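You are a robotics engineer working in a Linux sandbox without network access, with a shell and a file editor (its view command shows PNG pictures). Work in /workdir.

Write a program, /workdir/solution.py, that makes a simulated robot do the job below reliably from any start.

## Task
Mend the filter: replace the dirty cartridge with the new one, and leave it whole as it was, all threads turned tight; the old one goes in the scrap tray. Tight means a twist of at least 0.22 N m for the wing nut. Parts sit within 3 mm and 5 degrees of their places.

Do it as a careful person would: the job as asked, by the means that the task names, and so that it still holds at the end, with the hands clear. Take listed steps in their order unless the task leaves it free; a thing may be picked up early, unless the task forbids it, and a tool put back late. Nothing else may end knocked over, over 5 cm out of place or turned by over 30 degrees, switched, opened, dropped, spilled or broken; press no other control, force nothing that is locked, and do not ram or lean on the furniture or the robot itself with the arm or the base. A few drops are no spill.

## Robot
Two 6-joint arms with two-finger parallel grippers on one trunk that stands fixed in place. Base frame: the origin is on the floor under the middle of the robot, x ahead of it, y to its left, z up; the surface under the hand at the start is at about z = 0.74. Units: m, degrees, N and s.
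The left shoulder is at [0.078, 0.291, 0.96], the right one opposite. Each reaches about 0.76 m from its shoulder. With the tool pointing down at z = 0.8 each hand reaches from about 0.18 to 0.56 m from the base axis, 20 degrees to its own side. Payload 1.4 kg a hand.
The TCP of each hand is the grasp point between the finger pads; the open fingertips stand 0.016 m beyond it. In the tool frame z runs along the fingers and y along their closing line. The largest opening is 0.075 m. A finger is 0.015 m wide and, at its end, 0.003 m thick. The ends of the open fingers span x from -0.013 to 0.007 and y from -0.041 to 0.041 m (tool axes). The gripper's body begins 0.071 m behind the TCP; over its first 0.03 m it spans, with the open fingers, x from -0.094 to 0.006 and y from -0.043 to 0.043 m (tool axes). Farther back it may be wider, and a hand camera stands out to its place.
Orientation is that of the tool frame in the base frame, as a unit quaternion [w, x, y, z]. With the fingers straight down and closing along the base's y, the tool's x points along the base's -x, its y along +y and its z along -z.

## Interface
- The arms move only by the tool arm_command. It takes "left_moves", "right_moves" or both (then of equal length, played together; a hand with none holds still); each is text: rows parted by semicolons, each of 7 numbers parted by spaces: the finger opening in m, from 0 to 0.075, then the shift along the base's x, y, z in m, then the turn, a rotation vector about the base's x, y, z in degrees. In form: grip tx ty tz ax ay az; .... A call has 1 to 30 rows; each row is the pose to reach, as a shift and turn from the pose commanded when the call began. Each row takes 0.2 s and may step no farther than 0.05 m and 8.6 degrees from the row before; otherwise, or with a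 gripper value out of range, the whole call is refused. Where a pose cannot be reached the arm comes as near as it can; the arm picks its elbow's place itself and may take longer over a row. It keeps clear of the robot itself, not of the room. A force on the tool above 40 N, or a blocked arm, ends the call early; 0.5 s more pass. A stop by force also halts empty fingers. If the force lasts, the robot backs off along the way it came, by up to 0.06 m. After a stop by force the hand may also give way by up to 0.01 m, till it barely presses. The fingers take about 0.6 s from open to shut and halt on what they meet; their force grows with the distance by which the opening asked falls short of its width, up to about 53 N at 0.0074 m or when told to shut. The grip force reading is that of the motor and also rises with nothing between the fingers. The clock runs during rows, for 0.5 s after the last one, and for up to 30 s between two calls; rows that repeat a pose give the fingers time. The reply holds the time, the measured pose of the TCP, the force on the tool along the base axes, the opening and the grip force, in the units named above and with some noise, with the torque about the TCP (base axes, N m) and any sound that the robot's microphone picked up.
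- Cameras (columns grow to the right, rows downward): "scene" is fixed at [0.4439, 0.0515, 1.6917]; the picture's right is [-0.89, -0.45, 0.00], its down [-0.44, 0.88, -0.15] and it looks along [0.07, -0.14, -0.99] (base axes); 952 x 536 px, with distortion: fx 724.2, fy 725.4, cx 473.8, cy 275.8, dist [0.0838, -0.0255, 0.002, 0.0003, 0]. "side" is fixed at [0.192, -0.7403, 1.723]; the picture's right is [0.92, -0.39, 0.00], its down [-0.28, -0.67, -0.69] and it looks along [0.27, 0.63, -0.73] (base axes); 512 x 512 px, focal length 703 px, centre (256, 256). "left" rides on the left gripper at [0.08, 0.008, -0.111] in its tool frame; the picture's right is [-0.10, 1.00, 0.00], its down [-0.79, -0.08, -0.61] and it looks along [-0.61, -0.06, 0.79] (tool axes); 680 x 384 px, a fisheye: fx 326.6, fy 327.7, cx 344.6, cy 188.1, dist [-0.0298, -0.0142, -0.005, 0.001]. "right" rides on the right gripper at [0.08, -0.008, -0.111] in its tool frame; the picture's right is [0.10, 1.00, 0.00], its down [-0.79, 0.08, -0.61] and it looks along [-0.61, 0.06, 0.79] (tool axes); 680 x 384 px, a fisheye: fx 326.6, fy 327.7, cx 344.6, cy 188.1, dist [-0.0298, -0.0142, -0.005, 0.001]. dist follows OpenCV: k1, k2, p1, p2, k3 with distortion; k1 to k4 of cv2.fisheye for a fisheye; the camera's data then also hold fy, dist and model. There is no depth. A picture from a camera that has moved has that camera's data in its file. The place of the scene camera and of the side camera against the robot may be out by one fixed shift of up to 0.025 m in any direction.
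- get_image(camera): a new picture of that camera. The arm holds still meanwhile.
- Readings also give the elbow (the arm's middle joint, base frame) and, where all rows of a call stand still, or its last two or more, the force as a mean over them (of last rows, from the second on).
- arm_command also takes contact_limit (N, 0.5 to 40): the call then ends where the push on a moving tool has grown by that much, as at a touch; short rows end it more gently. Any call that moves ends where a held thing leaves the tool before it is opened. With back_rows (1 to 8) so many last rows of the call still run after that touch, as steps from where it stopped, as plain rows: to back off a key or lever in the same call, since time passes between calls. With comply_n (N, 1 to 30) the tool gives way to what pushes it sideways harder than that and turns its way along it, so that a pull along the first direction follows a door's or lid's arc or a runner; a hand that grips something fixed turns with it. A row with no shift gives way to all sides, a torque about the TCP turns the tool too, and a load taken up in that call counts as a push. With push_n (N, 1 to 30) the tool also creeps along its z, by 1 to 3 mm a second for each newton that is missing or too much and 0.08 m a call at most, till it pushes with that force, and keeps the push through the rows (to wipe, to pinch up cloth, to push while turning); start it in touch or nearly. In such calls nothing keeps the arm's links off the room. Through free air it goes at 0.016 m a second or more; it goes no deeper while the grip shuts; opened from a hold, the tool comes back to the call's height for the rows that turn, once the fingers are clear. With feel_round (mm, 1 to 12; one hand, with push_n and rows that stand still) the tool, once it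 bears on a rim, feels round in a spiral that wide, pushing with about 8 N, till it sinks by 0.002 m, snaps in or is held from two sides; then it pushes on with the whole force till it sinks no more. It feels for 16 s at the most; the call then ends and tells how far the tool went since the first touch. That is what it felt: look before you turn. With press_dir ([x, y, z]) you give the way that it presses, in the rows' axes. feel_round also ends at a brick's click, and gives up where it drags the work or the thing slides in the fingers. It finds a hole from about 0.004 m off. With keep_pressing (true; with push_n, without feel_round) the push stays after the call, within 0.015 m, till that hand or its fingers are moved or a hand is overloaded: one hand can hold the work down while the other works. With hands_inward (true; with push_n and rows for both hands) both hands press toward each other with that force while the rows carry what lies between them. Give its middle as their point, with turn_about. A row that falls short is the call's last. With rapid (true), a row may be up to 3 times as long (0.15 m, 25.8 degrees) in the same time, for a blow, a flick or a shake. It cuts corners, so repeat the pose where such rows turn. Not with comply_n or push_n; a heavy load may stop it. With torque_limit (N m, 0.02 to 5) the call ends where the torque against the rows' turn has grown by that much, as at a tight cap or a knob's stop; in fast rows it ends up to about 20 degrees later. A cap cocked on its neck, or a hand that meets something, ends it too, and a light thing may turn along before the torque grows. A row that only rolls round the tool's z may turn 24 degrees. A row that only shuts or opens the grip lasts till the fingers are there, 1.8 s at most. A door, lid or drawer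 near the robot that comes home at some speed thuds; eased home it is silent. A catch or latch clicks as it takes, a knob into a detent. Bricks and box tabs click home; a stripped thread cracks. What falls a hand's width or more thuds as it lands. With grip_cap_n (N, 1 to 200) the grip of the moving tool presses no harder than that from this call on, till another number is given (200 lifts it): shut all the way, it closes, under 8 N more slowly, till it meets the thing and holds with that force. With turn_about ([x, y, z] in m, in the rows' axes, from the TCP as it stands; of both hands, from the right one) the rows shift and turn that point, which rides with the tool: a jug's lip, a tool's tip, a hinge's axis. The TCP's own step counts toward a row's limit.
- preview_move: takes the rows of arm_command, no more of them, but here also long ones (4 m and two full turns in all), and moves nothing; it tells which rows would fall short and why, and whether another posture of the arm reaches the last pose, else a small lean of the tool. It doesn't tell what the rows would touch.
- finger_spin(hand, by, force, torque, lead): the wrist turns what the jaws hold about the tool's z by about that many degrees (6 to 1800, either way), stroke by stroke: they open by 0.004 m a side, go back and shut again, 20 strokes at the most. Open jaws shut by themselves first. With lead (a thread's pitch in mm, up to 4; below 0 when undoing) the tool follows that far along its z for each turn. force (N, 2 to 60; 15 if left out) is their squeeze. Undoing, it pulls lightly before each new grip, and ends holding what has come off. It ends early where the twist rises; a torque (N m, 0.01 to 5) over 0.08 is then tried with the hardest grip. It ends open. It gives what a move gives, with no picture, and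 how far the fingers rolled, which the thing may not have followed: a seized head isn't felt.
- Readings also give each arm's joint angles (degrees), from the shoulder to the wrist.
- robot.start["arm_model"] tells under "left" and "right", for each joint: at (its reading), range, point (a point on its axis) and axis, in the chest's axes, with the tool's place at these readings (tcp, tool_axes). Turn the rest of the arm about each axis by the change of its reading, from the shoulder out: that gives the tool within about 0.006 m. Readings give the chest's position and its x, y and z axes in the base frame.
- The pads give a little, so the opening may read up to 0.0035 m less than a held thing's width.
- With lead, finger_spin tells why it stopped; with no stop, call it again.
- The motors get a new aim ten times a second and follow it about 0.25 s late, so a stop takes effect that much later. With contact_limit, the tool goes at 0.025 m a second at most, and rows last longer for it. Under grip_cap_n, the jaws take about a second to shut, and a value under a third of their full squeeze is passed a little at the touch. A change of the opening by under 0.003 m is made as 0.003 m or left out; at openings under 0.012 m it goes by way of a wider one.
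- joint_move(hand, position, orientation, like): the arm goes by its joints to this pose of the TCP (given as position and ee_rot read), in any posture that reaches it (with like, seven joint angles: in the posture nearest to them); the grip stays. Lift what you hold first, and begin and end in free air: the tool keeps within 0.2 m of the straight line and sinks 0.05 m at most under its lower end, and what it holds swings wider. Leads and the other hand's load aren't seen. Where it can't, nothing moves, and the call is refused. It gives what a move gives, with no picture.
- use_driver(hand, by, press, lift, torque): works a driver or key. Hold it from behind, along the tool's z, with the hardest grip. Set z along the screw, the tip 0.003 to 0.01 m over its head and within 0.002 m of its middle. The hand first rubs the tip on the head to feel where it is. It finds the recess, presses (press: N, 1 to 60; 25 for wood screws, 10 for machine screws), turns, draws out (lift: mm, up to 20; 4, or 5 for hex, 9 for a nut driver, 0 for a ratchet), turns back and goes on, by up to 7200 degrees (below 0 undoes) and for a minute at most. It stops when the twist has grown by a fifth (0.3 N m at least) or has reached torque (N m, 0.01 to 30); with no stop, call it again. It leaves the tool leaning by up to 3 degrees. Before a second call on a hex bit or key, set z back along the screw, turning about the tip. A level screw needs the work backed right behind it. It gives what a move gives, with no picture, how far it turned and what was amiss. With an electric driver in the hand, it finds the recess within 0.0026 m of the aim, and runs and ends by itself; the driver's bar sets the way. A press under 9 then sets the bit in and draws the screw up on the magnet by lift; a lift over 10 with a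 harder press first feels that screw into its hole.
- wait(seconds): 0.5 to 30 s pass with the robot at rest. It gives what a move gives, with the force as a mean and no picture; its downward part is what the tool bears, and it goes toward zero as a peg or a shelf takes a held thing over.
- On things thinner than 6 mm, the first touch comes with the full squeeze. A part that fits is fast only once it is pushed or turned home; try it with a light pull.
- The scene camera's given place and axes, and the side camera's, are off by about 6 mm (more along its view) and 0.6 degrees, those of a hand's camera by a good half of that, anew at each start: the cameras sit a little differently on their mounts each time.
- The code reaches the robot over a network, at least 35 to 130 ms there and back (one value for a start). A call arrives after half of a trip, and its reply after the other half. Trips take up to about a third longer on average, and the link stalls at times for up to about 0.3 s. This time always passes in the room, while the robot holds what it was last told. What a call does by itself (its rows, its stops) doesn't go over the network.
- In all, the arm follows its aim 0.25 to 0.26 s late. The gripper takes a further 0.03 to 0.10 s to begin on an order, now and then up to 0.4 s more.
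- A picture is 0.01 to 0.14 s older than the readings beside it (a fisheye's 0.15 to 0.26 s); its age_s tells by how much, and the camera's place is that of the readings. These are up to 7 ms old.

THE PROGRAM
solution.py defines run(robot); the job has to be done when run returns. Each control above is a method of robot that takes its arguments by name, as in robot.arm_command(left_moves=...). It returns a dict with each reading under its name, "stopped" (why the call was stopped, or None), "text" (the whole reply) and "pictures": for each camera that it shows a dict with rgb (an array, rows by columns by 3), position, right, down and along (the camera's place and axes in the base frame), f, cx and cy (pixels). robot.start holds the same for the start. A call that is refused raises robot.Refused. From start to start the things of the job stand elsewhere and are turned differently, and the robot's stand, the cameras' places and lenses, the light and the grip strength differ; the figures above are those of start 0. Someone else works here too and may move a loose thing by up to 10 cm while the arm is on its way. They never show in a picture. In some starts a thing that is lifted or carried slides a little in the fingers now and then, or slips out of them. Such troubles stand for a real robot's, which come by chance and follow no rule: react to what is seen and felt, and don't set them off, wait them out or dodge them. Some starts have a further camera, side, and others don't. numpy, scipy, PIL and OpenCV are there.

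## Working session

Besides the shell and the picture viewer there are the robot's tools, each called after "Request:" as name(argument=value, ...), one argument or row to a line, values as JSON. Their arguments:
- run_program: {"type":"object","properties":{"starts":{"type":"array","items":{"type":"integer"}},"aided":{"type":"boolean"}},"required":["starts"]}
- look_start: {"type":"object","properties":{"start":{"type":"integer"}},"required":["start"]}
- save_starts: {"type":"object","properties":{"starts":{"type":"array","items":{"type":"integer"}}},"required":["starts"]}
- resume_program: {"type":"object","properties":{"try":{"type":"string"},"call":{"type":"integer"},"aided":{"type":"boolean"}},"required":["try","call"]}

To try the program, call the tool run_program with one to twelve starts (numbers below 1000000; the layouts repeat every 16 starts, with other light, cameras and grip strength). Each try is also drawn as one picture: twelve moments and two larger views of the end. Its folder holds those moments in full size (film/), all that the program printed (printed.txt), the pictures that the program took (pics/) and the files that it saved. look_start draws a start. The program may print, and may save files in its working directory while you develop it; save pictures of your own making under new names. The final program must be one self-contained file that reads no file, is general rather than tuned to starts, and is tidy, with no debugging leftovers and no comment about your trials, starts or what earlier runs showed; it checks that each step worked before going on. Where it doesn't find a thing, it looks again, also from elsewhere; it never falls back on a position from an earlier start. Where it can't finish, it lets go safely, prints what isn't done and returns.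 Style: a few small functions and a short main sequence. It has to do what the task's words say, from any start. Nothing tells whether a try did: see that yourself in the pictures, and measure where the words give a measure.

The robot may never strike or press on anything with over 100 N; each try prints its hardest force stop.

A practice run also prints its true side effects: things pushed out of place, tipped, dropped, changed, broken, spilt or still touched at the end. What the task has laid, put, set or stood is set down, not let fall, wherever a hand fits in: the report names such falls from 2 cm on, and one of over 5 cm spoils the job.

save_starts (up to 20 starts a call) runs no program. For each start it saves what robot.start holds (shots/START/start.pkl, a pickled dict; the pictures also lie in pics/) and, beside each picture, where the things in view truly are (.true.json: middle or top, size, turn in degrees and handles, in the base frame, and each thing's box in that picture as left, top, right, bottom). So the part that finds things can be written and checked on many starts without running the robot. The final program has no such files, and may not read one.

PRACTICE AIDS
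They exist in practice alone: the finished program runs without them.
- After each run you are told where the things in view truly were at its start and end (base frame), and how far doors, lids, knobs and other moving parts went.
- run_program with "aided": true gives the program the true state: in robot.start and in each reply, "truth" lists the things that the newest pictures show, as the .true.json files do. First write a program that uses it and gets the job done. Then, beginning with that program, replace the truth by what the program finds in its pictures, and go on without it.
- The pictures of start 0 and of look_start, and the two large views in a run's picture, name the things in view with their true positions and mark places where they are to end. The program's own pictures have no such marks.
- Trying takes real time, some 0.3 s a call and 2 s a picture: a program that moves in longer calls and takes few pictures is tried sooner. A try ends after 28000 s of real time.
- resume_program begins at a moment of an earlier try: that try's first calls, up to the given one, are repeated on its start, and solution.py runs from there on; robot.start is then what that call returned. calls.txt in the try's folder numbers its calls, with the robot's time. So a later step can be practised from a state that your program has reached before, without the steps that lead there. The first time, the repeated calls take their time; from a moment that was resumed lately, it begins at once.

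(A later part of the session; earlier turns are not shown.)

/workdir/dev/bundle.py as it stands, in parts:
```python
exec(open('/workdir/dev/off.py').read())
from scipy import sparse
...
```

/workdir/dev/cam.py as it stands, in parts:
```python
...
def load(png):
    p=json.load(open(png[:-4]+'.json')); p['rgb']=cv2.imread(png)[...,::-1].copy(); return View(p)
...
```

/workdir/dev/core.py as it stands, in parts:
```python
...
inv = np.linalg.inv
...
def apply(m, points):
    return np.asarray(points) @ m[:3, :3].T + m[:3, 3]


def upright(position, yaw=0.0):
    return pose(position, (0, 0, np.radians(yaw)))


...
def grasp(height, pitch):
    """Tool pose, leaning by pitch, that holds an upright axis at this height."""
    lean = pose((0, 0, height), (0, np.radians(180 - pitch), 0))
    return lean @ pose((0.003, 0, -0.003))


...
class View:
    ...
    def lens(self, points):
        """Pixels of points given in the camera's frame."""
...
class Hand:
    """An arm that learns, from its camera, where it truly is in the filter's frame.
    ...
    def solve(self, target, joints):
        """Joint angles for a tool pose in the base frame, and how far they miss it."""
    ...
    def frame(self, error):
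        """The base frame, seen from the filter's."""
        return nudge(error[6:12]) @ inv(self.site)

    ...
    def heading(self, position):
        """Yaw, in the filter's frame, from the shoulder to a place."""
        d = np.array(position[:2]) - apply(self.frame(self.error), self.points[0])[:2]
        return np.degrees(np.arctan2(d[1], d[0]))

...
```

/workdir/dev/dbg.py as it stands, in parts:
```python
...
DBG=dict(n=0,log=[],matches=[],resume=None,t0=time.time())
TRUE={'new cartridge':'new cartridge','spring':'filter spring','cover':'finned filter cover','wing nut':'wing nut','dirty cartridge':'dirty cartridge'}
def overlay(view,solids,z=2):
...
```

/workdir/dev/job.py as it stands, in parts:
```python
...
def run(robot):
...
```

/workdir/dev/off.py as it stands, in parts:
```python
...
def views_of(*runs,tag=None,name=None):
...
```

```bash
cd /workdir/runs; ls; ls 015_start6 | head -20; for k in 6; do echo == $k; grep -n "STEP" 015_start$k/printed.txt; tail -45 015_start$k/printed.txt | cut -c1-260; done
```

```text
002_start0
003_start0
003_start1
003_start2
005_start0
006_start0
007_start0
008_start0
009_start0
010_start0
011_start0
012_start0
013_start0
014_start1
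014_start2
014_start3
015_start10
015_start11
015_start12
015_start13
015_start14
015_start2
015_start4
015_start5
015_start6
015_start7
015_start8
015_start9
calls.txt
ck0.pkl
ck1.pkl
ck10.pkl
ck11.pkl
ck12.pkl
ck2.pkl
ck3.pkl
ck4.pkl
ck5.pkl
ck6.pkl
ck7.pkl
ck8.pkl
ck9.pkl
d0020_cal.jpg
d0023_spot_wing.jpg
d0026_nut_wing.jpg
d0101_nut_wing.jpg
d0186_nut_wing.jpg
d0214_hold_wing.jpg
== 6
1:STEP 0 find the filter call 0 t 1
3:STEP 1 sight the left hand call 6 t 5
5:STEP 2 take off the wing nut call 20 t 22
27:STEP 3 take off the cover call 243 t 288
34:STEP 4 take off the spring call 319 t 334
41:STEP 5 clear the left hand call 385 t 384
42:STEP 6 sight the right hand call 387 t 386
44:STEP 7 put the dirty cartridge in the scrap tray call 401 t 400
53:STEP 8 clear the right hand call 492 t 467
54:STEP 9 fit the new cartridge call 494 t 468
63:STEP 10 fit the spring call 578 t 528
71:STEP 11 fit the cover call 644 t 579
80:STEP 12 fit the wing nut call 727 t 640
  [651] spot cover [-188.5  -79.9   -0.2] yaw -0 tilt 0.1 share [0.47] marks 0.47 true [-188.0, -80.0, 40.0, -113.0, 0] err [-0.5  0.2  0.3] 
  [673] hold cover [-193.9  -73.5    8.3] yaw -52 tilt 2.2 share [0.5] marks 0.42 true [-192.0, -75.0, 49.0, -113.0, 2] err [-1.   0.2 -0.3] moved [ 1.2 -0.3 -0.6  0.   0.6  0.1] open 64.4 F[-0.5  1.  -2.3] Tz -0.03
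  [677] hold cover [ -7.4   1.1 141.2] yaw -29 tilt 1.9 share [0.45] marks 0.14 true [-7.0, -0.0, 183.0, -91.0, 1] err [ 0.8  0.4 -1.4] moved [ 0.1 -0.1  0.5 -0.   0.6  0. ] open 64.4 F[-4.8  2.6 -3.3] Tz 0.01
  [691] hold cover [-0.2  1.6 86. ] yaw -29 tilt 0.2 share [0.45] marks 0.20 true [-1.0, 2.0, 128.0, -90.0, 1] err [ 0.9 -0.6 -1.5] moved [ 0.1  0.1 -0.1  0.   0.2  0.3] open 64.4 F[-1.4  2.2 -2.1] Tz -0.02
  [715] hold cover [ 1.1 -0.7 29.5] yaw -29 tilt 1.0 share [0.43] marks 0.31 true [0.0, -0.0, 70.0, -90.0, 0] err [ 0.6 -0.1  0. ] moved [ 0.4  0.  -0.6  0.1 -0.4 -0.3] open 64.4 F[-2.2  0.7  3.2] Tz 0.02
  [723] let go cover at [ 1.   0.  29.4]
  [727] spot cover [ 0.5 -0.3 29.5] yaw -3 tilt 0.1 share [0.21, 0.56] marks 0.52 true [0.0, -0.0, 70.0, -90.0, 0] err [ 0.4 -0.2 -0. ] 
STEP 12 fit the wing nut call 727 t 640
  [730] spot wing nut [-115.5   31.    -0. ] yaw 145 tilt 0.0 share [0.49, 0.11] marks 0.48 true [-116.0, 31.0, 10.0, -123.0, 0] err [ 0.5 -0.  -0. ] 
  [734] spot wing nut [-115.9   30.8   -0.2] yaw 147 tilt 0.0 share [0.57] marks 0.39 true [-116.0, 31.0, 10.0, -123.0, 0] err [ 0.1 -0.2 -0.2] 
  [749] hold wing nut [-116.1   31.8   12.1] yaw -33 tilt 4.5 share [0.5] marks 0.33 true [-117.0, 32.0, 23.0, -123.0, 0] err [ 0.3  0.3 -0.9] moved [-3.  -0.7  0.2  0.2 -5.1  0.1] open 38.5 F[-0.3  0.8 -1.9] Tz -0.01
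  [753] hold wing nut [ -3.4  -1.5 144.5] yaw 20 tilt 1.7 share [0.58] marks 0.37 true [-5.0, -3.0, 157.0, -70.0, 6] err [ 1.8  1.5 -2.5] moved [-1.3 -0.1  1.8 -0.3  0.6  0.8] open 38.5 F[ 5.6 -3.4  0.5] Tz -0.08
  [761] hold wing nut [  0.2   0.2 131.9] yaw 21 tilt 1.2 share [0.54] marks 0.36 true [-1.0, -1.0, 144.0, -69.0, 4] err [ 1.4  1.3 -2.1] moved [ 0.5  0.2 -0.5 -0.2  1.4 -0.3] open 38.5 F[ 0.6 -0.6 -0.4] Tz -0.02
  [764] hold wing nut [  0.8   0.9 142.7] yaw 21 tilt 0.3 share [0.52] marks 0.32 true [-1.0, -0.0, 155.0, -69.0, 3] err [ 1.8  1.  -2.3] moved [-0.1 -0.1  0.4 -0.1  0.4 -0. ] open 38.5 F[ 4.2 -2.2  0.5] Tz 0.02
  [772] hold wing nut [ -0.1  -0.9 129.3] yaw 21 tilt 1.0 share [0.54] marks 0.34 true [-1.0, -2.0, 141.0, -69.0, 2] err [ 0.7  1.1 -1.7] moved [ 0.5  0.1 -0.9 -0.1 -0.8 -0.1] open 38.5 F[ 1.3 -1.2  0.2] Tz -0.02
  [777] hold wing nut [ -2.1  -0.8 137.8] yaw 21 tilt 0.5 share [0.52] marks 0.36 true [-4.0, -2.0, 150.0, -70.0, 4] err [ 1.9  1.2 -2.2] moved [-0.4 -0.   0.3 -0.1 -0.2  0. ] open 38.5 F[-2.6  0.2 -2.2] Tz 0.00
  [790] hold wing nut [  1.5   0.8 116.8] yaw 21 tilt 2.3 share [0.52] marks 0.36 true [0.0, -0.0, 128.0, -69.0, 0] err [ 1.1  0.6 -1.2] moved [-0.1  0.3 -0.2 -0.6 -2.1  0.5] open 38.5 F[ 4.1 -2.8  3.7] Tz 0.02
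wing nut: the left hand does not reach [ 0.  -0.   0.2]
wing nut: the wing nut is not to be seen
wing nut: the wing nut is not to be seen
wing nut: the wing nut is not to be seen
wing nut: the wing nut is not to be seen
wing nut: the wing nut is not to be seen
wing nut: the wing nut is not to be seen
Stopped: the wing nut could not be moved. Not done: fit the wing nut; tighten the wing nut.
Traceback (most recent call last):
  File "solution.py", line 917, in run
    try: _run(DBG["robot"])
         ~~~~^^^^^^^^^^^^^^
  File "solution.py", line 823, in run
    park(hand)
    ~~~~^^^^^^
  File "solution.py", line 469, in park
    travel(hand, hand.frame(hand.error) @ upright((0.32, side * 0.37, TABLE_Z), side * 10) @ grasp(0.27, 10))
    ~~~~~~^^^^^^^^^^^^^^^^^^^^^^^^^^^^^^^^^^^^^^^^^^^^^^^^^^^^^^^^^^^^^^^^^^^^^^^^^^^^^^^^^^^^^^^^^^^^^^^^^^^
  File "solution.py", line 463, in travel
    if np.linalg.norm(gap(hand.where(), stop)) > 0.004 and (why := hand.move(stop)):
                                                                   ~~~~~~~~~^^^^^^
  File "solution.py", line 386, in move
    path = [joints := self.joints_for(shifted(start, d * k / n), joints) for k in range(1, n + 1)]
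                      ~~~~~~~~~~~~~~~^^^^^^^^^^^^^^^^^^^^^^^^^^^^^^^^^^^
  File "solution.py", line 362, in joints_for
    raise Trouble(f"the {self.side} hand does not reach {target[:3, 3].round(3)}")
<run_path>.Trouble: the left hand does not reach [0.  0.  0.2]
END 804 t 707
```

```bash
cd /workdir/runs; tail -30 015_start6/calls.txt | cut -c1-300
```

```text
775 992.8 s arm_command
776 993.7 s arm_command
777 993.8 s get_image
778 995.3 s arm_command
779 996.3 s arm_command
780 997.4 s arm_command
781 998.4 s arm_command
782 999.4 s arm_command
783 1000.3 s arm_command
784 1001.3 s arm_command
785 1002.3 s arm_command
786 1003.3 s arm_command
787 1004.3 s arm_command
788 1005.3 s arm_command
789 1006.2 s arm_command
790 1006.3 s get_image
791 1010.8 s arm_command
792 1011.8 s arm_command
793 1013.0 s arm_command
794 1014.0 s arm_command
795 1015.0 s arm_command
796 1016.4 s arm_command
797 1018.3 s arm_command
798 1020.3 s arm_command
799 1022.2 s arm_command
800 1024.0 s arm_command
801 1025.9 s arm_command
802 1027.7 s arm_command
803 1028.7 s arm_command
804 1029.7 s arm_command
```

```bash
cd /workdir/dev; cat off.py; cat > /tmp/r1.py <<'E'
import sys; sys.path.insert(0,'/workdir/dev')
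exec(open('/workdir/dev/core.py').read()+open('/workdir/dev/job.py').read())
import pickle
np.set_printoptions(precision=1,suppress=True,linewidth=200)
class R: pass
for k in (6,7,10,4,3):
    d=f'/workdir/runs/015_start{k}' if k!=3 else '/workdir/runs/014_start3'
    r=R(); r.start=pickle.load(open(d+'/start.pkl','rb'))
    h=Hand(r,'left')
    import glob
    ck=sorted(glob.glob(d+'/ck*.pkl'),key=lambda s:int(s.split('ck')[-1][:-4]))[-1]
    _,_,hs,ps,o=pickle.load(open(ck,'rb'))
    h.__dict__.update(hs[0])
    print(k,np.degrees(h.error[:6]),np.degrees(h.range).T.tolist(),h.site[:3,3], h.points[0])
    hd=h.heading((0,0))
    for z in (0.135,0.16,0.18,0.2):
        row=[]
        for y in (-70,-60,-40,0,40,70):
            t=upright((0,0,0),hd+y)@grasp(z,22)
            q,m=h.solve(inv(h.frame(h.error))@t,h.joints+h.error[:6])
            row.append(f"{np.degrees(q-h.error[:6])[3]:.0f}/{m*1000:.1f}")
        print(z,row)
E
python3 /tmp/r1.py
```

```text
# offline helpers
import pickle,sys,glob,os
exec(open('/workdir/dev/core.py').read()); exec(open('/workdir/dev/job.py').read())
np.set_printoptions(precision=1,suppress=True,linewidth=220)
exec('def overlay'+open('/workdir/dev/dbg.py').read().split('def overlay')[1].split('def snap')[0])
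class Fake:
    def __init__(s,k=0): s.start=pickle.load(open(f'/workdir/shots/{k}/start.pkl','rb'))
def views_of(*runs,tag=None,name=None):
    for r in runs:
      for d in sorted(glob.glob(f'/workdir/runs/{r}*')):
        if not os.path.exists(d+'/log.pkl'): continue
        for e in pickle.load(open(d+'/log.pkl','rb')):
            if tag and e['tag']!=tag or name and e.get('name')!=name: continue
            pic=dict(e['pic'])
            if pic['rgb'].ndim<3: pic['rgb']=cv2.imdecode(pic['rgb'],1)
            v=View(pic); v.pose=e['pose']; v.e=e; v.run=os.path.basename(d); yield v
6 [ 0.1  1.3  0.3 -3.5  2.2  1.8] [[-148.0, -88.0, 2.0, -88.0, 2.0, -118.00000000000001], [173.0, 118.00000000000001, 175.0, 88.0, 178.0, 118.00000000000001]] [0.5 0.1 0.7] [0.1 0.3 0.9]
0.135 ['78/0.0', '71/0.0', '60/0.0', '51/0.0', '60/0.0', '78/0.0']
0.16 ['87/0.0', '78/0.0', '66/0.0', '56/0.0', '66/0.0', '87/0.0']
0.18 ['97/5.0', '85/0.0', '71/0.0', '61/0.0', '71/0.0', '88/4.0']
0.2 ['97/9.1', '96/5.8', '77/0.0', '66/0.0', '77/0.0', '97/8.9']
7 [ 0.1  1.1  0.3 -3.3 -0.5 -0.6] [[-148.0, -88.0, 2.0, -88.0, 2.0, -118.00000000000001], [173.0, 118.00000000000001, 175.0, 88.0, 178.0, 118.00000000000001]] [0.5 0.  0.7] [0.1 0.3 0.9]
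0.135 ['79/0.0', '71/0.0', '60/0.0', '51/0.0', '60/0.0', '79/0.0']
0.16 ['89/0.0', '78/0.0', '66/0.0', '57/0.0', '66/0.0', '89/0.0']
0.18 ['97/8.6', '86/0.0', '71/0.0', '61/0.0', '71/0.0', '97/7.3']
0.2 ['97/16.5', '97/5.5', '77/0.0', '67/0.0', '77/0.0', '97/19.7']
10 [ 0.2 -0.2  0.5 -4.3  0.6 -0.2] [[-148.0, -88.0, 2.0, -88.0, 2.0, -118.00000000000001], [173.0, 118.00000000000001, 175.0, 88.0, 178.0, 118.00000000000001]] [0.5 0.  0.7] [0.1 0.3 0.9]
0.135 ['82/0.0', '74/0.0', '62/0.0', '53/0.0', '62/0.0', '82/0.0']
0.16 ['97/1.5', '81/0.0', '68/0.0', '59/0.0', '68/0.0', '97/1.5']
0.18 ['82/8.2', '93/0.3', '73/0.0', '63/0.0', '73/0.0', '82/8.2']
0.2 ['88/108.2', '82/13.0', '80/0.0', '69/0.0', '80/0.0', '88/108.3']
4 [ 0.1  1.3  0.8  2.2 -0.4  1.4] [[-148.0, -88.0, 2.0, -88.0, 2.0, -118.00000000000001], [173.0, 118.00000000000001, 175.0, 88.0, 178.0, 118.00000000000001]] [0.5 0.1 0.7] [0.1 0.3 0.9]
0.135 ['67/0.0', '60/0.0', '50/0.0', '42/0.0', '50/0.0', '67/0.0']
0.16 ['73/0.0', '66/0.0', '56/0.0', '47/0.0', '56/0.0', '73/0.0']
0.18 ['78/0.0', '71/0.0', '60/0.0', '52/0.0', '60/0.0', '78/0.0']
0.2 ['86/0.0', '77/0.0', '65/0.0', '57/0.0', '65/0.0', '86/0.0']
3 [ 0.2  1.   0.3  2.7  1.1 -1.9] [[-148.0, -88.0, 2.0, -88.0, 2.0, -118.00000000000001], [173.0, 118.00000000000001, 175.0, 88.0, 178.0, 118.00000000000001]] [0.5 0.1 0.7] [0.1 0.3 0.9]
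0.135 ['60/0.0', '55/0.0', '46/0.0', '38/0.0', '46/0.0', '60/0.0']
0.16 ['66/0.0', '60/0.0', '51/0.0', '43/0.0', '51/0.0', '66/0.0']
0.18 ['70/0.0', '65/0.0', '55/0.0', '47/0.0', '55/0.0', '70/0.0']
0.2 ['76/0.0', '69/0.0', '60/0.0', '52/0.0', '60/0.0', '75/0.0']
```

```bash
cd /workdir/runs; for k in 10; do echo == $k; cat 015_start$k/printed.txt | cut -c1-230 | head -40; done; echo; echo == 9;  grep -n -A22 "STEP 3" 015_start9/printed.txt | cut -c1-260
```

```text
== 10
STEP 0 find the filter call 0 t 0
  site [500.  36. 740.] -0.0 [('wing nut', array([-116.,   30.])), ('spring', array([-100.,  -46.])), ('cover', array([-190.,  -80.]))]
STEP 1 sight the left hand call 5 t 4
  calibrated [ 0.2 -0.2  0.5 -4.3  0.6 -0.2] [-17.3 -13.4   6.4] [-0.2 -0.1  0.3] [-0.1 -1.8  4.4] [-0.2  0.2  0.2] 0.54
STEP 2 take off the wing nut call 19 t 20
  [22] spot wing nut [  0.8   0.2 110.5] yaw 0 tilt 0.4 share [0.26, 0.37] marks 0.39 true [0.0, -0.0, 121.0, -90.0, 0] err [ 0.8  0.2 -0.5] 
wing nut: the wing nut is not to be seen on the stud
  [31] spot wing nut [  0.8   0.2 110.7] yaw 0 tilt 0.4 share [0.05, 0.21, 0.35] marks 0.39 true [0.0, -0.0, 121.0, -90.0, 0] err [ 0.7  0.2 -0.3] 
  [34] nut wing nut [  0.    0.  110.3] yaw 179 tilt 0.0 share [0.37] marks 0.25 true [0.0, -0.0, 121.0, -90.0, 0] err [ 0.   0.  -0.7] 
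     stroke 1 lead 6 False  open 16.3 F[11.5 -7.6  1.5] Tz -0.01
  [41] nut wing nut [  0.    0.  110.6] yaw 132 tilt 0.0 share [0.45] marks 0.25 true [0.0, -0.0, 121.0, 41.0, 0] err [ 0.   0.  -0.4] 
     stroke 1 lead 6 True  open 38.4 F[ 9.2 -5.   1.8] Tz -0.13
  [49] nut wing nut [  0.    0.  111.1] yaw 160 tilt 0.0 share [0.51] marks 0.38 true [0.0, -0.0, 122.0, 71.0, 0] err [ 0.   0.  -0.9] 
  [61] nut wing nut [  0.    0.  111.4] yaw 131 tilt 0.0 share [0.46] marks 0.26 true [0.0, -0.0, 122.0, -139.0, 0] err [ 0.   0.  -0.6] 
  [76] nut wing nut [  0.   0. 112.] yaw 129 tilt 0.0 share [0.47] marks 0.26 true [0.0, -0.0, 123.0, 38.0, 0] err [ 0.  0. -1.] 
  [92] nut wing nut [  0.    0.  112.6] yaw 132 tilt 0.0 share [0.45] marks 0.27 true [0.0, -0.0, 123.0, -139.0, 0] err [ 0.   0.  -0.4] 
  [105] nut wing nut [  0.    0.  113.4] yaw 114 tilt 0.0 share [0.51] marks 0.27 true [0.0, -0.0, 124.0, 24.0, 0] err [ 0.   0.  -0.6] 
  [118] nut wing nut [  0.    0.  114.1] yaw 130 tilt 0.0 share [0.5] marks 0.26 true [0.0, -0.0, 125.0, -141.0, 0] err [ 0.   0.  -0.9] 
  [132] nut wing nut [  0.    0.  114.6] yaw 123 tilt 0.0 share [0.58] marks 0.26 true [0.0, -0.0, 125.0, 32.0, 0] err [ 0.   0.  -0.4] 
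  [145] nut wing nut [  0.    0.  115.2] yaw 131 tilt 0.0 share [0.55] marks 0.27 true [0.0, -0.0, 126.0, -140.0, 0] err [ 0.   0.  -0.8] 
  [158] nut wing nut [  0.    0.  115.8] yaw 127 tilt 0.0 share [0.56] marks 0.27 true [0.0, -0.0, 126.0, 36.0, 0] err [ 0.   0.  -0.2] 
  [171] nut wing nut [  0.    0.  116.4] yaw 129 tilt 0.0 share [0.56] marks 0.28 true [0.0, -0.0, 127.0, -143.0, 0] err [ 0.   0.  -0.6] 
  [181] hold wing nut [  3.   -1.3 116.1] yaw 41 tilt 1.9 share [0.51] marks 0.25 true [0.0, -0.0, 127.0, -50.0, 0] err [ 2.8 -1.6 -0.9] moved [ 3.2  5.4  8.4 -2.1 -1.4  0.4] open 38.8 F[-6.2  3.2 -5.4] Tz -0.05
wing nut: the left hand does not reach [-0.  -0.   0.2]
Stopped: the left hand does not reach [-0.  -0.   0.2]. Not done: take off the wing nut; take off the cover; take off the spring; clear the left hand; sight the right hand; put the dirty cartridge in the scrap tray; clear the righ
END 187 t 248

== 9
27:STEP 3 take off the cover call 241 t 299
28-  [244] spot cover [-0.4 -0.1 30.5] yaw 2 tilt 0.2 share [0.22, 0.62] marks 0.56 true [0.0, -0.0, 70.0, -90.0, 0] err [-0.4 -0.2  1. ] 
29-  [248] spot cover [-0.3 -0.4 30.5] yaw -1 tilt 0.4 share [0.17, 0.41] marks 0.24 true [0.0, -0.0, 70.0, -90.0, 0] err [-0.6 -0.3  1. ] 
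30-  [288] hold cover [ -0.7  -0.5 146.4] yaw -30 tilt 0.6 share [0.49] marks 0.13 true [-1.0, -0.0, 188.0, -90.0, 0] err [ 0.4 -1.  -1.1] moved [-2.  -0.2 -0.6 -0.4  0.   0.5] open 64.6 F[-0.2  0.9 -2.1] Tz -0.04
31-     # 290 arm_command ['stopped in row 5 (left hand): the held thing left the tool; the commanded pose is now the measured one']
32-cover: stopped in row 5 (left hand): the held thing left the tool; the commanded pose is now the measured one
33-  [326] let go cover at [-189.5  -81.3   -2.1]
34-  [330] spot cover None share [0.12] marks 0.56 true [-236.0, -32.0, 33.0, -88.0, 90] 
35-  [333] spot cover None share [0.0] marks 0.56 true [-236.0, -32.0, 33.0, -88.0, 90] 
36-  [335] spot cover None share [0.16, 0.05] marks 0.53 true [-236.0, -32.0, 33.0, -88.0, 90] 
37-  [338] spot cover None share [0.11, 0.0] marks 0.56 true [-236.0, -32.0, 33.0, -88.0, 90] 
38-  [340] spot cover None share [0.15, 0.0] marks 0.59 true [-236.0, -32.0, 33.0, -88.0, 90] 
39-  [343] spot cover None share [0.0] marks 0.39 true [-236.0, -32.0, 33.0, -88.0, 90] 
40-  [346] spot cover None share [0.0, 0.0] marks 0.58 true [-236.0, -32.0, 33.0, -88.0, 90] 
41-  [349] spot cover None share [0.0] marks 0.53 true [-236.0, -32.0, 33.0, -88.0, 90] 
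42-cover: the cover is not to be seen
43-  [353] spot cover None share [0.11] marks 0.55 true [-236.0, -32.0, 33.0, -88.0, 90] 
44-  [356] spot cover None share [0.0] marks 0.58 true [-236.0, -32.0, 33.0, -88.0, 90] 
45-  [359] spot cover None share [0.17, 0.05] marks 0.56 true [-236.0, -32.0, 33.0, -88.0, 90] 
46-  [362] spot cover None share [0.11, 0.0] marks 0.56 true [-236.0, -32.0, 33.0, -88.0, 90] 
47-  [365] spot cover None share [0.15, 0.0] marks 0.57 true [-236.0, -32.0, 33.0, -88.0, 90] 
48-  [368] spot cover None share [0.0] marks 0.39 true [-236.0, -32.0, 33.0, -88.0, 90] 
49-  [371] spot cover None share [0.0, 0.0] marks 0.59 true [-236.0, -32.0, 33.0, -88.0, 90] 
```

```bash
cd /workdir/runs; for k in 2 4 5 6 7 8 11 12 13 14; do echo == $k; grep -E "^(wing nut|cover|spring|dirty|new cart|Stopped|END)|#" 015_start$k/printed.txt | grep -v torque | cut -c1-200 | head -12; done; grep -h "hold" 015_start*/printed.txt | python3 -c "
import sys,re
for l in sys.stdin:
    m=re.search(r'moved \[(.*?)\]',l)
    v=[float(x) for x in m.group(1).split()]
    if max(map(abs,v[:3]))>3.5 or max(map(abs,v[3:]))>6: print(l[:250].rstrip())
"
```

```text
== 2
END 986 t 907
== 4
dirty cartridge: the scrap tray is not to be seen
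cover: the cover is no longer where it was
END 979 t 900
== 5
spring: the spring is no longer where it was
spring: the spring is not to be seen
spring: the spring is not to be seen
spring: the spring is not to be seen
spring: the spring is not to be seen
spring: the spring is not to be seen
spring: the spring is not to be seen
Stopped: the spring could not be moved. Not done: fit the spring; fit the cover; fit the wing nut; tighten the wing nut.
END 733 t 711
== 6
wing nut: the left hand does not reach [ 0.  -0.   0.2]
wing nut: the wing nut is not to be seen
wing nut: the wing nut is not to be seen
wing nut: the wing nut is not to be seen
wing nut: the wing nut is not to be seen
wing nut: the wing nut is not to be seen
wing nut: the wing nut is not to be seen
Stopped: the wing nut could not be moved. Not done: fit the wing nut; tighten the wing nut.
END 804 t 707
== 7
     # 461 arm_command ['stopped in row 2 (right hand): the held thing left the tool; the commanded pose is now the measured one']
dirty cartridge: the dirty cartridge is not in the fingers
wing nut: the left hand does not reach [-0.2  0.1 -0.2]
wing nut: the wing nut is not to be seen
wing nut: the wing nut is not to be seen
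wing nut: the wing nut is not to be seen
wing nut: the wing nut is not to be seen
wing nut: the wing nut is not to be seen
wing nut: the wing nut is not to be seen
Stopped: the wing nut could not be moved. Not done: fit the wing nut; tighten the wing nut.
END 897 t 772
== 8
END 970 t 888
== 11
spring: the spring does not go onto the stud
END 1135 t 981
== 12
dirty cartridge: the scrap tray is not to be seen
     # 661 arm_command ['stopped in row 6 (left hand): the held thing left the tool; the commanded pose is now the measured one']
cover: stopped in row 6 (left hand): the held thing left the tool; the commanded pose is now the measured one
cover: the cover is no longer where it was
END 1042 t 946
== 13
END 993 t 905
== 14
END 987 t 897
  [181] hold wing nut [  3.   -1.3 116.1] yaw 41 tilt 1.9 share [0.51] marks 0.25 true [0.0, -0.0, 127.0, -50.0, 0] err [ 2.8 -1.6 -0.9] moved [ 3.2  5.4  8.4 -2.1 -1.4  0.4] open 38.8 F[-6.2  3.2 -5.4] Tz -0.05
  [215] hold wing nut [-114.4   33.4   43.6] yaw -34 tilt 11.0 share [0.59] marks 0.33 true [-115.0, 35.0, 53.0, -123.0, 12] err [-1.1 -0.8  0.4] moved [ -2.6   0.6   0.3  -1.3 -10.9   1.5] open 38.7 F[0.2 0.3 1.5] Tz -0.01
  [602] hold spring [  0.9   0.6 139.7] yaw -30 tilt 4.8 share [0.46] marks 0.32 true [-3.0, 2.0, 159.0, -91.0, 1] err [  4.5  -1.8 -10.3] moved [ 1.1  0.4  8.9 -0.3  4.8  0.4] open 22.9 F[-4.9  1.8 -1.6] Tz 0.00
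  [630] hold spring [ -2.3   1.6 137.4] yaw -30 tilt 7.6 share [0.51] marks 0.30 true [-11.0, 6.0, 159.0, -91.0, 2] err [  9.8  -5.  -12.7] moved [ 1.4  0.  -1.8  0.1  7.7 -0.1] open 22.9 F[-0.1  0.1 -1.2] Tz -0.03
  [686] hold spring [  2.6  -3.1 113.2] yaw -30 tilt 7.0 share [0.43] marks 0.26 true [-11.0, 4.0, 135.0, -91.0, 8] err [ 12.6  -6.5 -12.9] moved [-1.7 -0.2  2.5  0.1 -6.8  0.2] open 22.9 F[ 2.4 -2.   4.8] Tz -0.01
```

View /workdir/runs/015_start9/film.png

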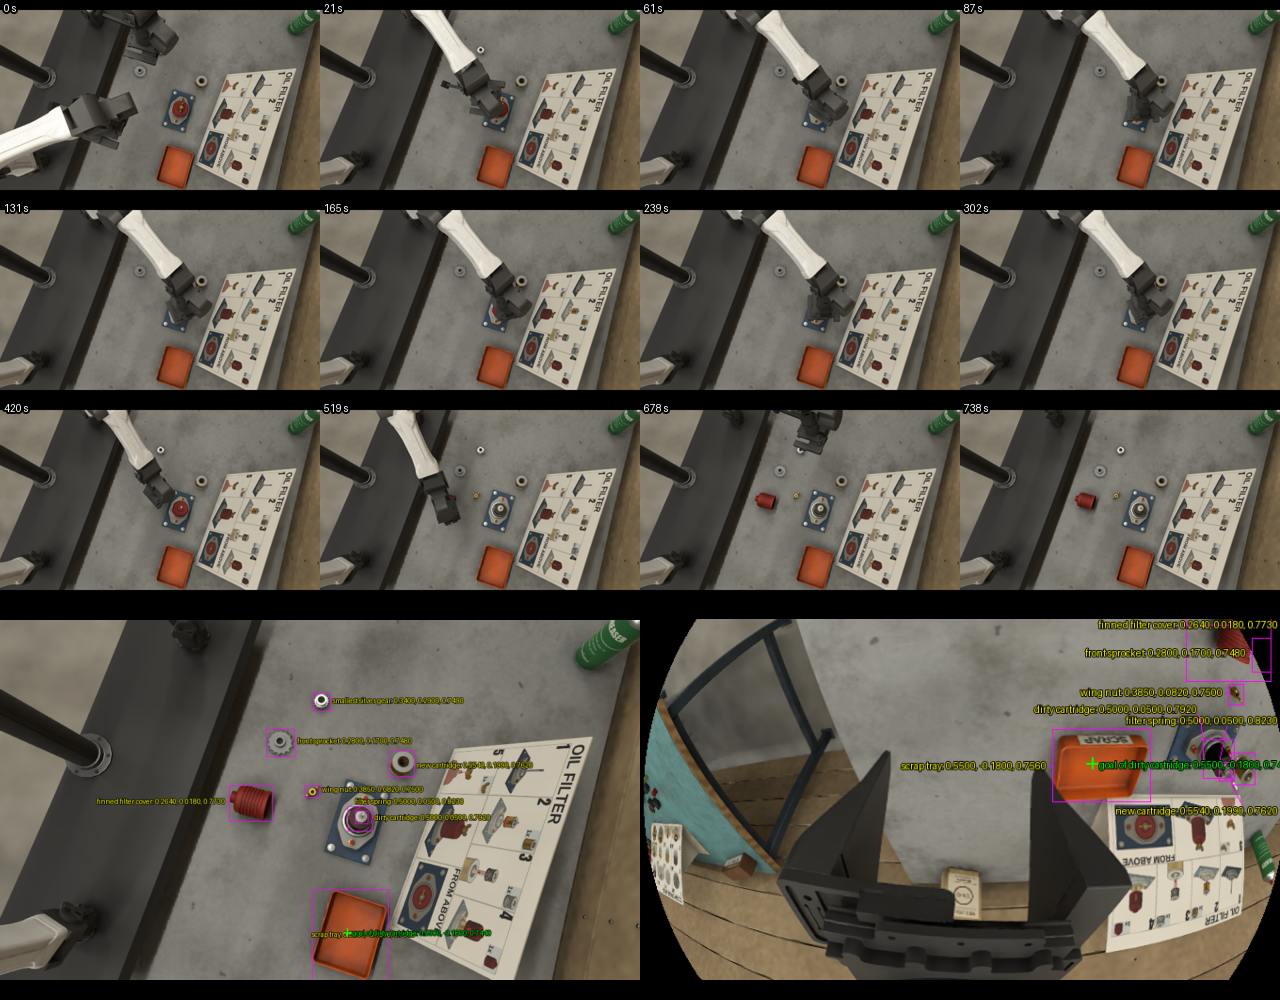

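```bash
cd /workdir/runs; echo == 7;  grep -A16 "STEP 7" 015_start7/printed.txt | cut -c1-235; echo == 12; grep -A22 "STEP 11" 015_start12/printed.txt | cut -c1-235;  echo == 11; grep -A26 "STEP 10" 015_start11/printed.txt | cut -c1-235; echo == 4;  grep -B6 -A3 "not to be seen" 015_start4/printed.txt | cut -c1-235
```

```text
== 7
STEP 7 put the dirty cartridge in the scrap tray call 414 t 422
  [417] spot dirty cartridge [ 0.3  0.4 28.8] yaw 4 tilt 0.4 share [0.12, 0.57] marks 0.57 true [0.0, -0.0, 52.0, -90.0, 0] err [ 0.4  0.3 -1.2] 
  [421] spot dirty cartridge [-0.2 -0.  29.5] yaw 1 tilt 0.1 share [0.19, 0.48] marks 0.24 true [0.0, -0.0, 52.0, -90.0, 0] err [-0.2 -0.1 -0.5] 
     # 461 arm_command ['stopped in row 2 (right hand): the held thing left the tool; the commanded pose is now the measured one']
dirty cartridge: the dirty cartridge is not in the fingers
  [487] let go dirty cartridge at [  50.7 -229.3    0.4]
  [492] spot dirty cartridge None share [0.13] marks 0.55 true [0.0, -0.0, 52.0, -80.0, 0] 
  [495] spot dirty cartridge None share [0.34] marks 0.35 true [0.0, -0.0, 52.0, -80.0, 0] 
  [498] spot dirty cartridge [ 0.2  0.1 28.9] yaw 2 tilt 0.4 share [0.3, 0.42] marks 0.64 true [0.0, -0.0, 52.0, -80.0, 0] err [ 0.4  0.1 -1.1] 
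  [502] spot dirty cartridge [ 0.  -0.1 29.7] yaw -1 tilt 0.3 share [0.18, 0.48] marks 0.24 true [0.0, -0.0, 52.0, -80.0, 0] err [ 0.1 -0.1 -0.3] 
  [546] hold dirty cartridge [  0.4  -0.6 139.4] yaw 39 tilt 0.6 share [0.6] marks 0.16 true [-1.0, -1.0, 162.0, -80.0, 0] err [ 1.6  0.3 -0.6] moved [ 1.   0.5 -1.2 -0.5  0.5  0.4] open 45.9 F[-0.8 -0.3 -2.1] Tz 0.04
  [549] tray [  48. -228.    4.] [50.0, -230.0, 16.0, -90.0, 0]
  [552] hold dirty cartridge [  49.7 -227.2   43.4] yaw 14 tilt 0.3 share [0.56] marks 0.37 true [47.0, -227.0, 68.0, -105.0, 0] err [ 2.7 -0.3 -2.6] moved [-0.2  0.  -0.   0.  -0.4 -0.1] open 45.9 F[-0.2 -0.4  0.8] Tz 0.01
  [580] let go dirty cartridge at [  51.9 -227.3    2.4]
  [584] spot dirty cartridge [  51.7 -226.7   -0.2] yaw -5 tilt 0.0 share [0.68] marks 0.57 true [49.0, -227.0, 26.0, -105.0, 0] err [ 2.7  0.3 -4.2] 
  [586] tray [  49. -227.    4.] [50.0, -230.0, 16.0, -90.0, 0]
STEP 8 clear the right hand call 586 t 537
== 12
STEP 11 fit the cover call 630 t 573
  [633] spot cover [-189.9  -80.6   -0.1] yaw 14 tilt 0.0 share [0.62] marks 0.57 true [-189.0, -80.0, 40.0, -114.0, 0] err [-0.9 -0.6  0.4] 
  [637] spot cover [-190.3  -79.8    0.2] yaw 18 tilt 0.1 share [0.47] marks 0.50 true [-189.0, -80.0, 40.0, -114.0, 0] err [-1.3  0.2  0.7] 
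  [660] hold cover [-197.3  -71.4    6.7] yaw -54 tilt 2.7 share [0.53] marks 0.46 true [-195.0, -73.0, 47.0, -115.0, 2] err [-1.3  0.   0.2] moved [-1.1 -0.  -1.4 -0.   0.6 -0.2] open 64.4 F[-0.1  0.2 -3. ] Tz -0.01
     # 661 arm_command ['stopped in row 6 (left hand): the held thing left the tool; the commanded pose is now the measured one']
cover: stopped in row 6 (left hand): the held thing left the tool; the commanded pose is now the measured one
  [678] let go cover at [-187.8  -87.1   34.1]
  [683] spot cover [-192.9  -62.4   -0.2] yaw -7 tilt 0.1 share [0.52] marks 0.57 true [-192.0, -62.0, 40.0, -115.0, 0] err [-1.  -0.4  0.3] 
  [687] spot cover None share [0.24] marks 0.50 true [-202.0, 3.0, 40.0, -115.0, 0] 
cover: the cover is no longer where it was
  [692] spot cover [-202.7    3.    -0.3] yaw 3 tilt 0.1 share [0.53] marks 0.55 true [-202.0, 3.0, 40.0, -115.0, 0] err [-0.8  0.   0.2] 
  [696] spot cover [-203.1    3.2   -0.4] yaw 8 tilt 0.2 share [0.44] marks 0.47 true [-202.0, 3.0, 40.0, -115.0, 0] err [-1.2  0.3  0.1] 
  [717] hold cover [-205.9    6.1   10.9] yaw -47 tilt 0.2 share [0.46] marks 0.32 true [-204.0, 5.0, 52.0, -115.0, 1] err [-2.1  1.  -0.6] moved [-0.   0.2 -0.3 -0.3 -0.5 -0. ] open 64.2 F[ 0.6 -1.  -2.9] Tz 0.03
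  [721] hold cover [ -6.2  -0.4 141.8] yaw -30 tilt 1.3 share [0.47] marks 0.17 true [-5.0, -1.0, 183.0, -99.0, 1] err [-0.5  0.  -0.7] moved [ 0.2 -0.1  0.1 -0.1  0.7 -0.1] open 64.2 F[-4.8  1.8 -2.7] Tz -0.01
  [739] hold cover [ 0.6  1.2 86.3] yaw -30 tilt 0.3 share [0.51] marks 0.25 true [1.0, 1.0, 127.0, -98.0, 0] err [-0.6  0.4 -0.2] moved [ 0.1  0.1 -0.2 -0.  -0.1 -0.1] open 64.2 F[ 1.3  0.3 -1. ] Tz 0.01
  [762] hold cover [ 0.2 -0.2 29.8] yaw -30 tilt 0.3 share [0.48] marks 0.35 true [0.0, -0.0, 70.0, -98.0, 0] err [-0.  -0.1  0.3] moved [-0.   0.  -0.3  0.  -0.2  0.1] open 64.2 F[ 0.2 -1.   4. ] Tz -0.01
  [770] let go cover at [ 0.3 -0.2 30.4]
  [774] spot cover [-0.2  0.  30.4] yaw 2 tilt 0.6 share [0.22, 0.59] marks 0.55 true [0.0, -0.0, 70.0, -98.0, 0] err [-0.6  0.1  0.9] 
STEP 12 fit the wing nut call 774 t 680
  [777] spot wing nut [-116.6   31.1   -0.1] yaw 143 tilt 0.0 share [0.55, 0.03] marks 0.51 true [-116.0, 31.0, 10.0, -125.0, 0] err [-0.6  0.1 -0.1] 
  [781] spot wing nut [-117.1   31.3   -0.1] yaw 145 tilt 0.0 share [0.62] marks 0.44 true [-116.0, 31.0, 10.0, -125.0, 0] err [-1.1  0.3 -0.1] 
  [797] hold wing nut [-119.9   33.2   11.2] yaw -35 tilt 0.7 share [0.55] marks 0.35 true [-119.0, 33.0, 22.0, -125.0, 1] err [-1.   0.2 -0.8] moved [-0.9  0.  -0.1  0.  -1.4 -0.2] open 38.6 F[ 2.  -2.7 -2. ] Tz 0.00
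  [801] hold wing nut [ -1.1  -1.4 146.5] yaw 19 tilt 0.0 share [0.56] marks 0.33 true [-3.0, -2.0, 158.0, -71.0, 1] err [ 1.9  0.6 -1.5] moved [-1.1  0.   1.5 -0.2  0.1  0.1] open 38.6 F[-2.6  1.3 -1.3] Tz -0.05
== 11
STEP 10 fit the spring call 575 t 545
  [578] spot spring [-101.7  -43.2   -0. ] yaw 1 tilt 0.0 share [0.67, 0.17] marks 0.58 true [-101.0, -44.0, 9.0, -102.0, 0] err [-0.7  0.8 -0. ] 
  [582] spot spring [-101.5  -43.7   -0.2] yaw 0 tilt 0.0 share [0.67] marks 0.49 true [-101.0, -44.0, 9.0, -102.0, 0] err [-0.5  0.3 -0.2] 
  [598] hold spring [-102.4  -41.5   11.2] yaw -42 tilt 0.9 share [0.61] marks 0.44 true [-103.0, -40.0, 21.0, -102.0, 1] err [ 0.5 -1.5 -0.8] moved [-2.  -0.6  0.3 -0.1 -1.8  0.4] open 22.9 F[-0.2  1.2 -1.5] Tz 0.02
  [602] hold spring [  0.9   0.6 139.7] yaw -30 tilt 4.8 share [0.46] marks 0.32 true [-3.0, 2.0, 159.0, -91.0, 1] err [  4.5  -1.8 -10.3] moved [ 1.1  0.4  8.9 -0.3  4.8  0.4] open 22.9 F[-4.9  1.8 -1.6] Tz 0.00
  [607] hold spring [  2.1  -1.1 130. ] yaw -30 tilt 1.3 share [0.39] marks 0.26 true [-5.0, 2.0, 150.0, -90.0, 4] err [  7.   -2.9 -11. ] moved [-1.3 -0.1  1.5  0.3 -0.7 -0.3] open 22.9 F[ 1.3 -1.  -0.2] Tz -0.02
  [609] hold spring [  2.2   0.2 137.6] yaw -30 tilt 0.6 share [0.45] marks 0.27 true [-7.0, 4.0, 159.0, -90.0, 3] err [  9.2  -3.8 -12.4] moved [-2.   0.1  2.9  0.  -0.5 -0. ] open 22.9 F[-1.9  1.  -1. ] Tz -0.03
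  [626] hold spring [  5.7  -3.  113. ] yaw -30 tilt 1.7 share [0.51] marks 0.30 true [-6.0, 2.0, 136.0, -91.0, 3] err [ 11.4  -4.9 -14. ] moved [-1.6 -0.   2.2 -0.  -0.6  0.1] open 22.9 F[ 2.7 -2.   3.8] Tz 0.02
  [630] hold spring [ -2.3   1.6 137.4] yaw -30 tilt 7.6 share [0.51] marks 0.30 true [-11.0, 6.0, 159.0, -91.0, 2] err [  9.8  -5.  -12.7] moved [ 1.4  0.  -1.8  0.1  7.7 -0.1] open 22.9 F[-0.1  0.1 -1.2] Tz -0.03
  [647] hold spring [  0.9  -0.6 114.8] yaw -30 tilt 1.3 share [0.5] marks 0.24 true [-10.0, 5.0, 135.0, -91.0, 10] err [ 10.8  -5.5 -11.2] moved [ 0.   0.1 -0.4 -0.  -0.5  0.1] open 22.9 F[1.3 0.  4.3] Tz -0.02
  [650] hold spring [  0.6   0.1 135.6] yaw -30 tilt 0.1 share [0.49] marks 0.20 true [-11.0, 5.0, 156.0, -91.0, 8] err [ 11.6  -4.9 -11.4] moved [-0.3  0.   0.5  0.  -0.2  0. ] open 22.9 F[-0.3  0.7 -0.8] Tz -0.01
  [665] hold spring [  0.8  -0.  114. ] yaw -30 tilt 1.1 share [0.46] marks 0.27 true [-11.0, 6.0, 134.0, -91.0, 9] err [ 11.7  -5.9 -11. ] moved [-0.7 -0.1  0.7  0.2 -0.4 -0.2] open 22.9 F[ 5.8 -3.2  4.3] Tz 0.00
  [670] hold spring [  0.2   0.6 136.6] yaw -30 tilt 0.1 share [0.49] marks 0.21 true [-11.0, 6.0, 157.0, -91.0, 8] err [ 11.2  -5.4 -11.4] moved [ 0.6  0.  -0.6  0.   0.4  0. ] open 22.9 F[ 1.6 -1.   0.8] Tz 0.02
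  [686] hold spring [  2.6  -3.1 113.2] yaw -30 tilt 7.0 share [0.43] marks 0.26 true [-11.0, 4.0, 135.0, -91.0, 8] err [ 12.6  -6.5 -12.9] moved [-1.7 -0.2  2.5  0.1 -6.8  0.2] open 22.9 F[ 2.4 -2.   4.8] Tz -0.01
  [689] hold spring [ -3.    0.6 137.3] yaw -30 tilt 0.7 share [0.5] marks 0.32 true [-13.0, 5.0, 160.0, -90.0, 1] err [ 10.1  -4.5 -13.7] moved [ 1.3  0.1 -1.7 -0.1  0.5  0.2] open 22.9 F[-1.9  1.3 -0.5] Tz -0.01
  [705] hold spring [  1.1  -2.4 113.6] yaw -30 tilt 5.0 share [0.51] marks 0.34 true [-9.0, 2.0, 136.0, -90.0, 3] err [ 10.8  -4.7 -13.5] moved [-0.3 -0.  -0.1  0.1  5.7 -0.1] open 22.9 F[ 3.9 -2.   5. ] Tz 0.02
  [708] hold spring [  0.7   0.1 134.7] yaw -30 tilt 0.3 share [0.52] marks 0.21 true [-12.0, 6.0, 156.0, -90.0, 8] err [ 12.8  -5.9 -12.3] moved [-0.4  0.1  0.6 -0.1  0.2 -0. ] open 22.9 F[ 0.9 -0.6  0. ] Tz -0.03
spring: the spring does not go onto the stud
  [731] let go spring at [-98.3 -46.9  -2.8]
  [736] spot spring [-106.6  -41.    -0. ] yaw -0 tilt 0.0 share [0.72, 0.09] marks 0.60 true [-106.0, -41.0, 9.0, -101.0, 0] err [-0.6 -0.  -0. ] 
  [740] spot spring [-106.4  -41.4   -0.3] yaw -1 tilt 0.0 share [0.64] marks 0.49 true [-106.0, -41.0, 9.0, -101.0, 0] err [-0.4 -0.4 -0.3] 
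  [755] hold spring [-105.8  -42.8   12.2] yaw -42 tilt 0.7 share [0.6] marks 0.43 true [-105.0, -43.0, 22.0, -101.0, 0] err [-0.7  0.2 -0.8] moved [ 1.1 -0.2 -1.1  0.1  1.  -0.1] open 22.9 F[ 5.1 -6.  -2. ] Tz -0.07
  [759] hold spring [ -2.1   1.1 149.7] yaw -30 tilt 0.9 share [0.45] marks 0.29 true [-5.0, 2.0, 161.0, -90.0, 1] err [ 2.7 -0.9 -2.3] moved [-1.2  0.2  1.1 -0.5 -0.5  0.6] open 22.9 F[-4.7  3.5 -0.7] Tz -0.05
  [790] hold spring [ 2.  -0.7 72.8] yaw -30 tilt 1.2 share [0.54] marks 0.40 true [0.0, -0.0, 83.0, -89.0, 1] err [ 1.9 -0.5 -1.2] moved [ 0.5 -0.3 -0.3  0.2 -0.4 -0. ] open 22.9 F[ 0.8 -0.8  4.3] Tz 0.02
  [795] let go spring at [ 2.3 -0.4 73.7]
  [799] spot spring [ 0.5  0.3 73.6] yaw -2 tilt 0.2 share [0.3, 0.47] marks 0.56 true [0.0, -0.0, 83.0, -89.0, 0] err [ 0.5  0.3 -0.4] 
STEP 11 fit the cover call 799 t 714
== 4
STEP 6 sight the right hand call 387 t 400
  calibrated [0.1 0.4 0.9 1.2 0.4 0.4] [-3.  11.4  4.4] [-0.2 -0.2  0.1] [ 0.8 -1.1  2.7] [0.2 0.1 0.2] 0.56
STEP 7 put the dirty cartridge in the scrap tray call 400 t 415
  [403] spot dirty cartridge [ 0.2  0.3 28.7] yaw 3 tilt 0.1 share [0.3, 0.55] marks 0.56 true [0.0, -0.0, 52.0, -90.0, 0] err [ 0.2  0.3 -1.3] 
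  [407] spot dirty cartridge [-0.4  0.  29.4] yaw -0 tilt 0.1 share [0.19, 0.47] marks 0.24 true [0.0, -0.0, 52.0, -90.0, 0] err [-0.4  0.1 -0.6] 
  [453] hold dirty cartridge [ -1.9  -1.6 146.7] yaw 40 tilt 0.3 share [0.61] marks 0.16 true [-3.0, -2.0, 171.0, -86.0, 1] err [ 1.   0.3 -2.3] moved [ 0.   0.6 -0.4 -0.3 -0.7  0.2] open 45.5 F[-8.9 -7.8 -4.8] Tz -0.02
dirty cartridge: the scrap tray is not to be seen
  [484] let go dirty cartridge at [  50.4 -231.5    3.6]
  [489] spot dirty cartridge [  54.3 -230.1    0. ] yaw -1 tilt 0.0 share [0.75] marks 0.53 true [52.0, -229.0, 26.0, -111.0, 0] err [ 2.3 -1.1 -4. ] 
  [492] tray [  49. -228.    4.] [50.0, -230.0, 16.0, -90.0, 0]
```

```bash
cd /workdir/dev; cat mont.py; cat > /tmp/v1.py <<'E'
exec(open('/workdir/dev/off.py').read())
tiles=[]
for v in views_of('015_start11','015_start5','015_start8',name='spring'):
    t=v.e['truth'].get('filter spring')
    o=np.array(v.e['truth']['scrap']['top'])+[-0.05,0.23,-0.004] if 'scrap' in v.e['truth'] else np.array([.5,.05,.74])
    c=np.array(t['centre'])-o
    uv=v.lens(apply(inv(v.pose),c))
    if not(30<uv[0]<650 and 30<uv[1]<354): continue
    d=np.linalg.norm(apply(inv(v.pose),c)); r=int(0.028/d*327)
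    M=np.array([[100/r,0,100-uv[0]*100/r],[0,100/r,100-uv[1]*100/r]])
    im=cv2.warpAffine(np.clip(v.rgb*1.2,0,255).astype(np.uint8),M,(200,200),flags=cv2.INTER_CUBIC)
    cv2.putText(im,f"{v.run[9:]} {v.e['n']} {v.e['tag']}",(2,12),0,0.45,(255,255,0))
    tiles.append(im)
print(len(tiles))
tiles=tiles[:10]+tiles[22:60]
while len(tiles)%8: tiles.append(tiles[0]*0)
cv2.imwrite('/tmp/m.png',np.vstack([np.hstack(tiles[i:i+8]) for i in range(0,len(tiles),8)])[...,::-1])
E
python3 /tmp/v1.py
```

```text
import sys,cv2,numpy as np,os
# mont.py out ncols scale [crop x0,y0,x1,y1 | -] files...
out,nc,sc,crop=sys.argv[1],int(sys.argv[2]),float(sys.argv[3]),sys.argv[4]
ims=[]
for f in sys.argv[5:]:
    im=cv2.imread(f)
    if crop!='-':
        x0,y0,x1,y1=map(int,crop.split(',')); im=im[y0:y1,x0:x1]
    im=cv2.resize(im,None,fx=sc,fy=sc,interpolation=cv2.INTER_CUBIC if sc>1 else cv2.INTER_AREA)
    cv2.putText(im,os.path.basename(f)[:-4],(3,14),0,0.5,(0,255,255),1)
    ims.append(im)
h=max(i.shape[0] for i in ims); w=max(i.shape[1] for i in ims)
ims=[cv2.copyMakeBorder(i,0,h-i.shape[0],0,w-i.shape[1],0) for i in ims]
while len(ims)%nc: ims.append(np.zeros_like(ims[0]))
cv2.imwrite(out,np.vstack([np.hstack(ims[k:k+nc]) for k in range(0,len(ims),nc)]))
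89
```

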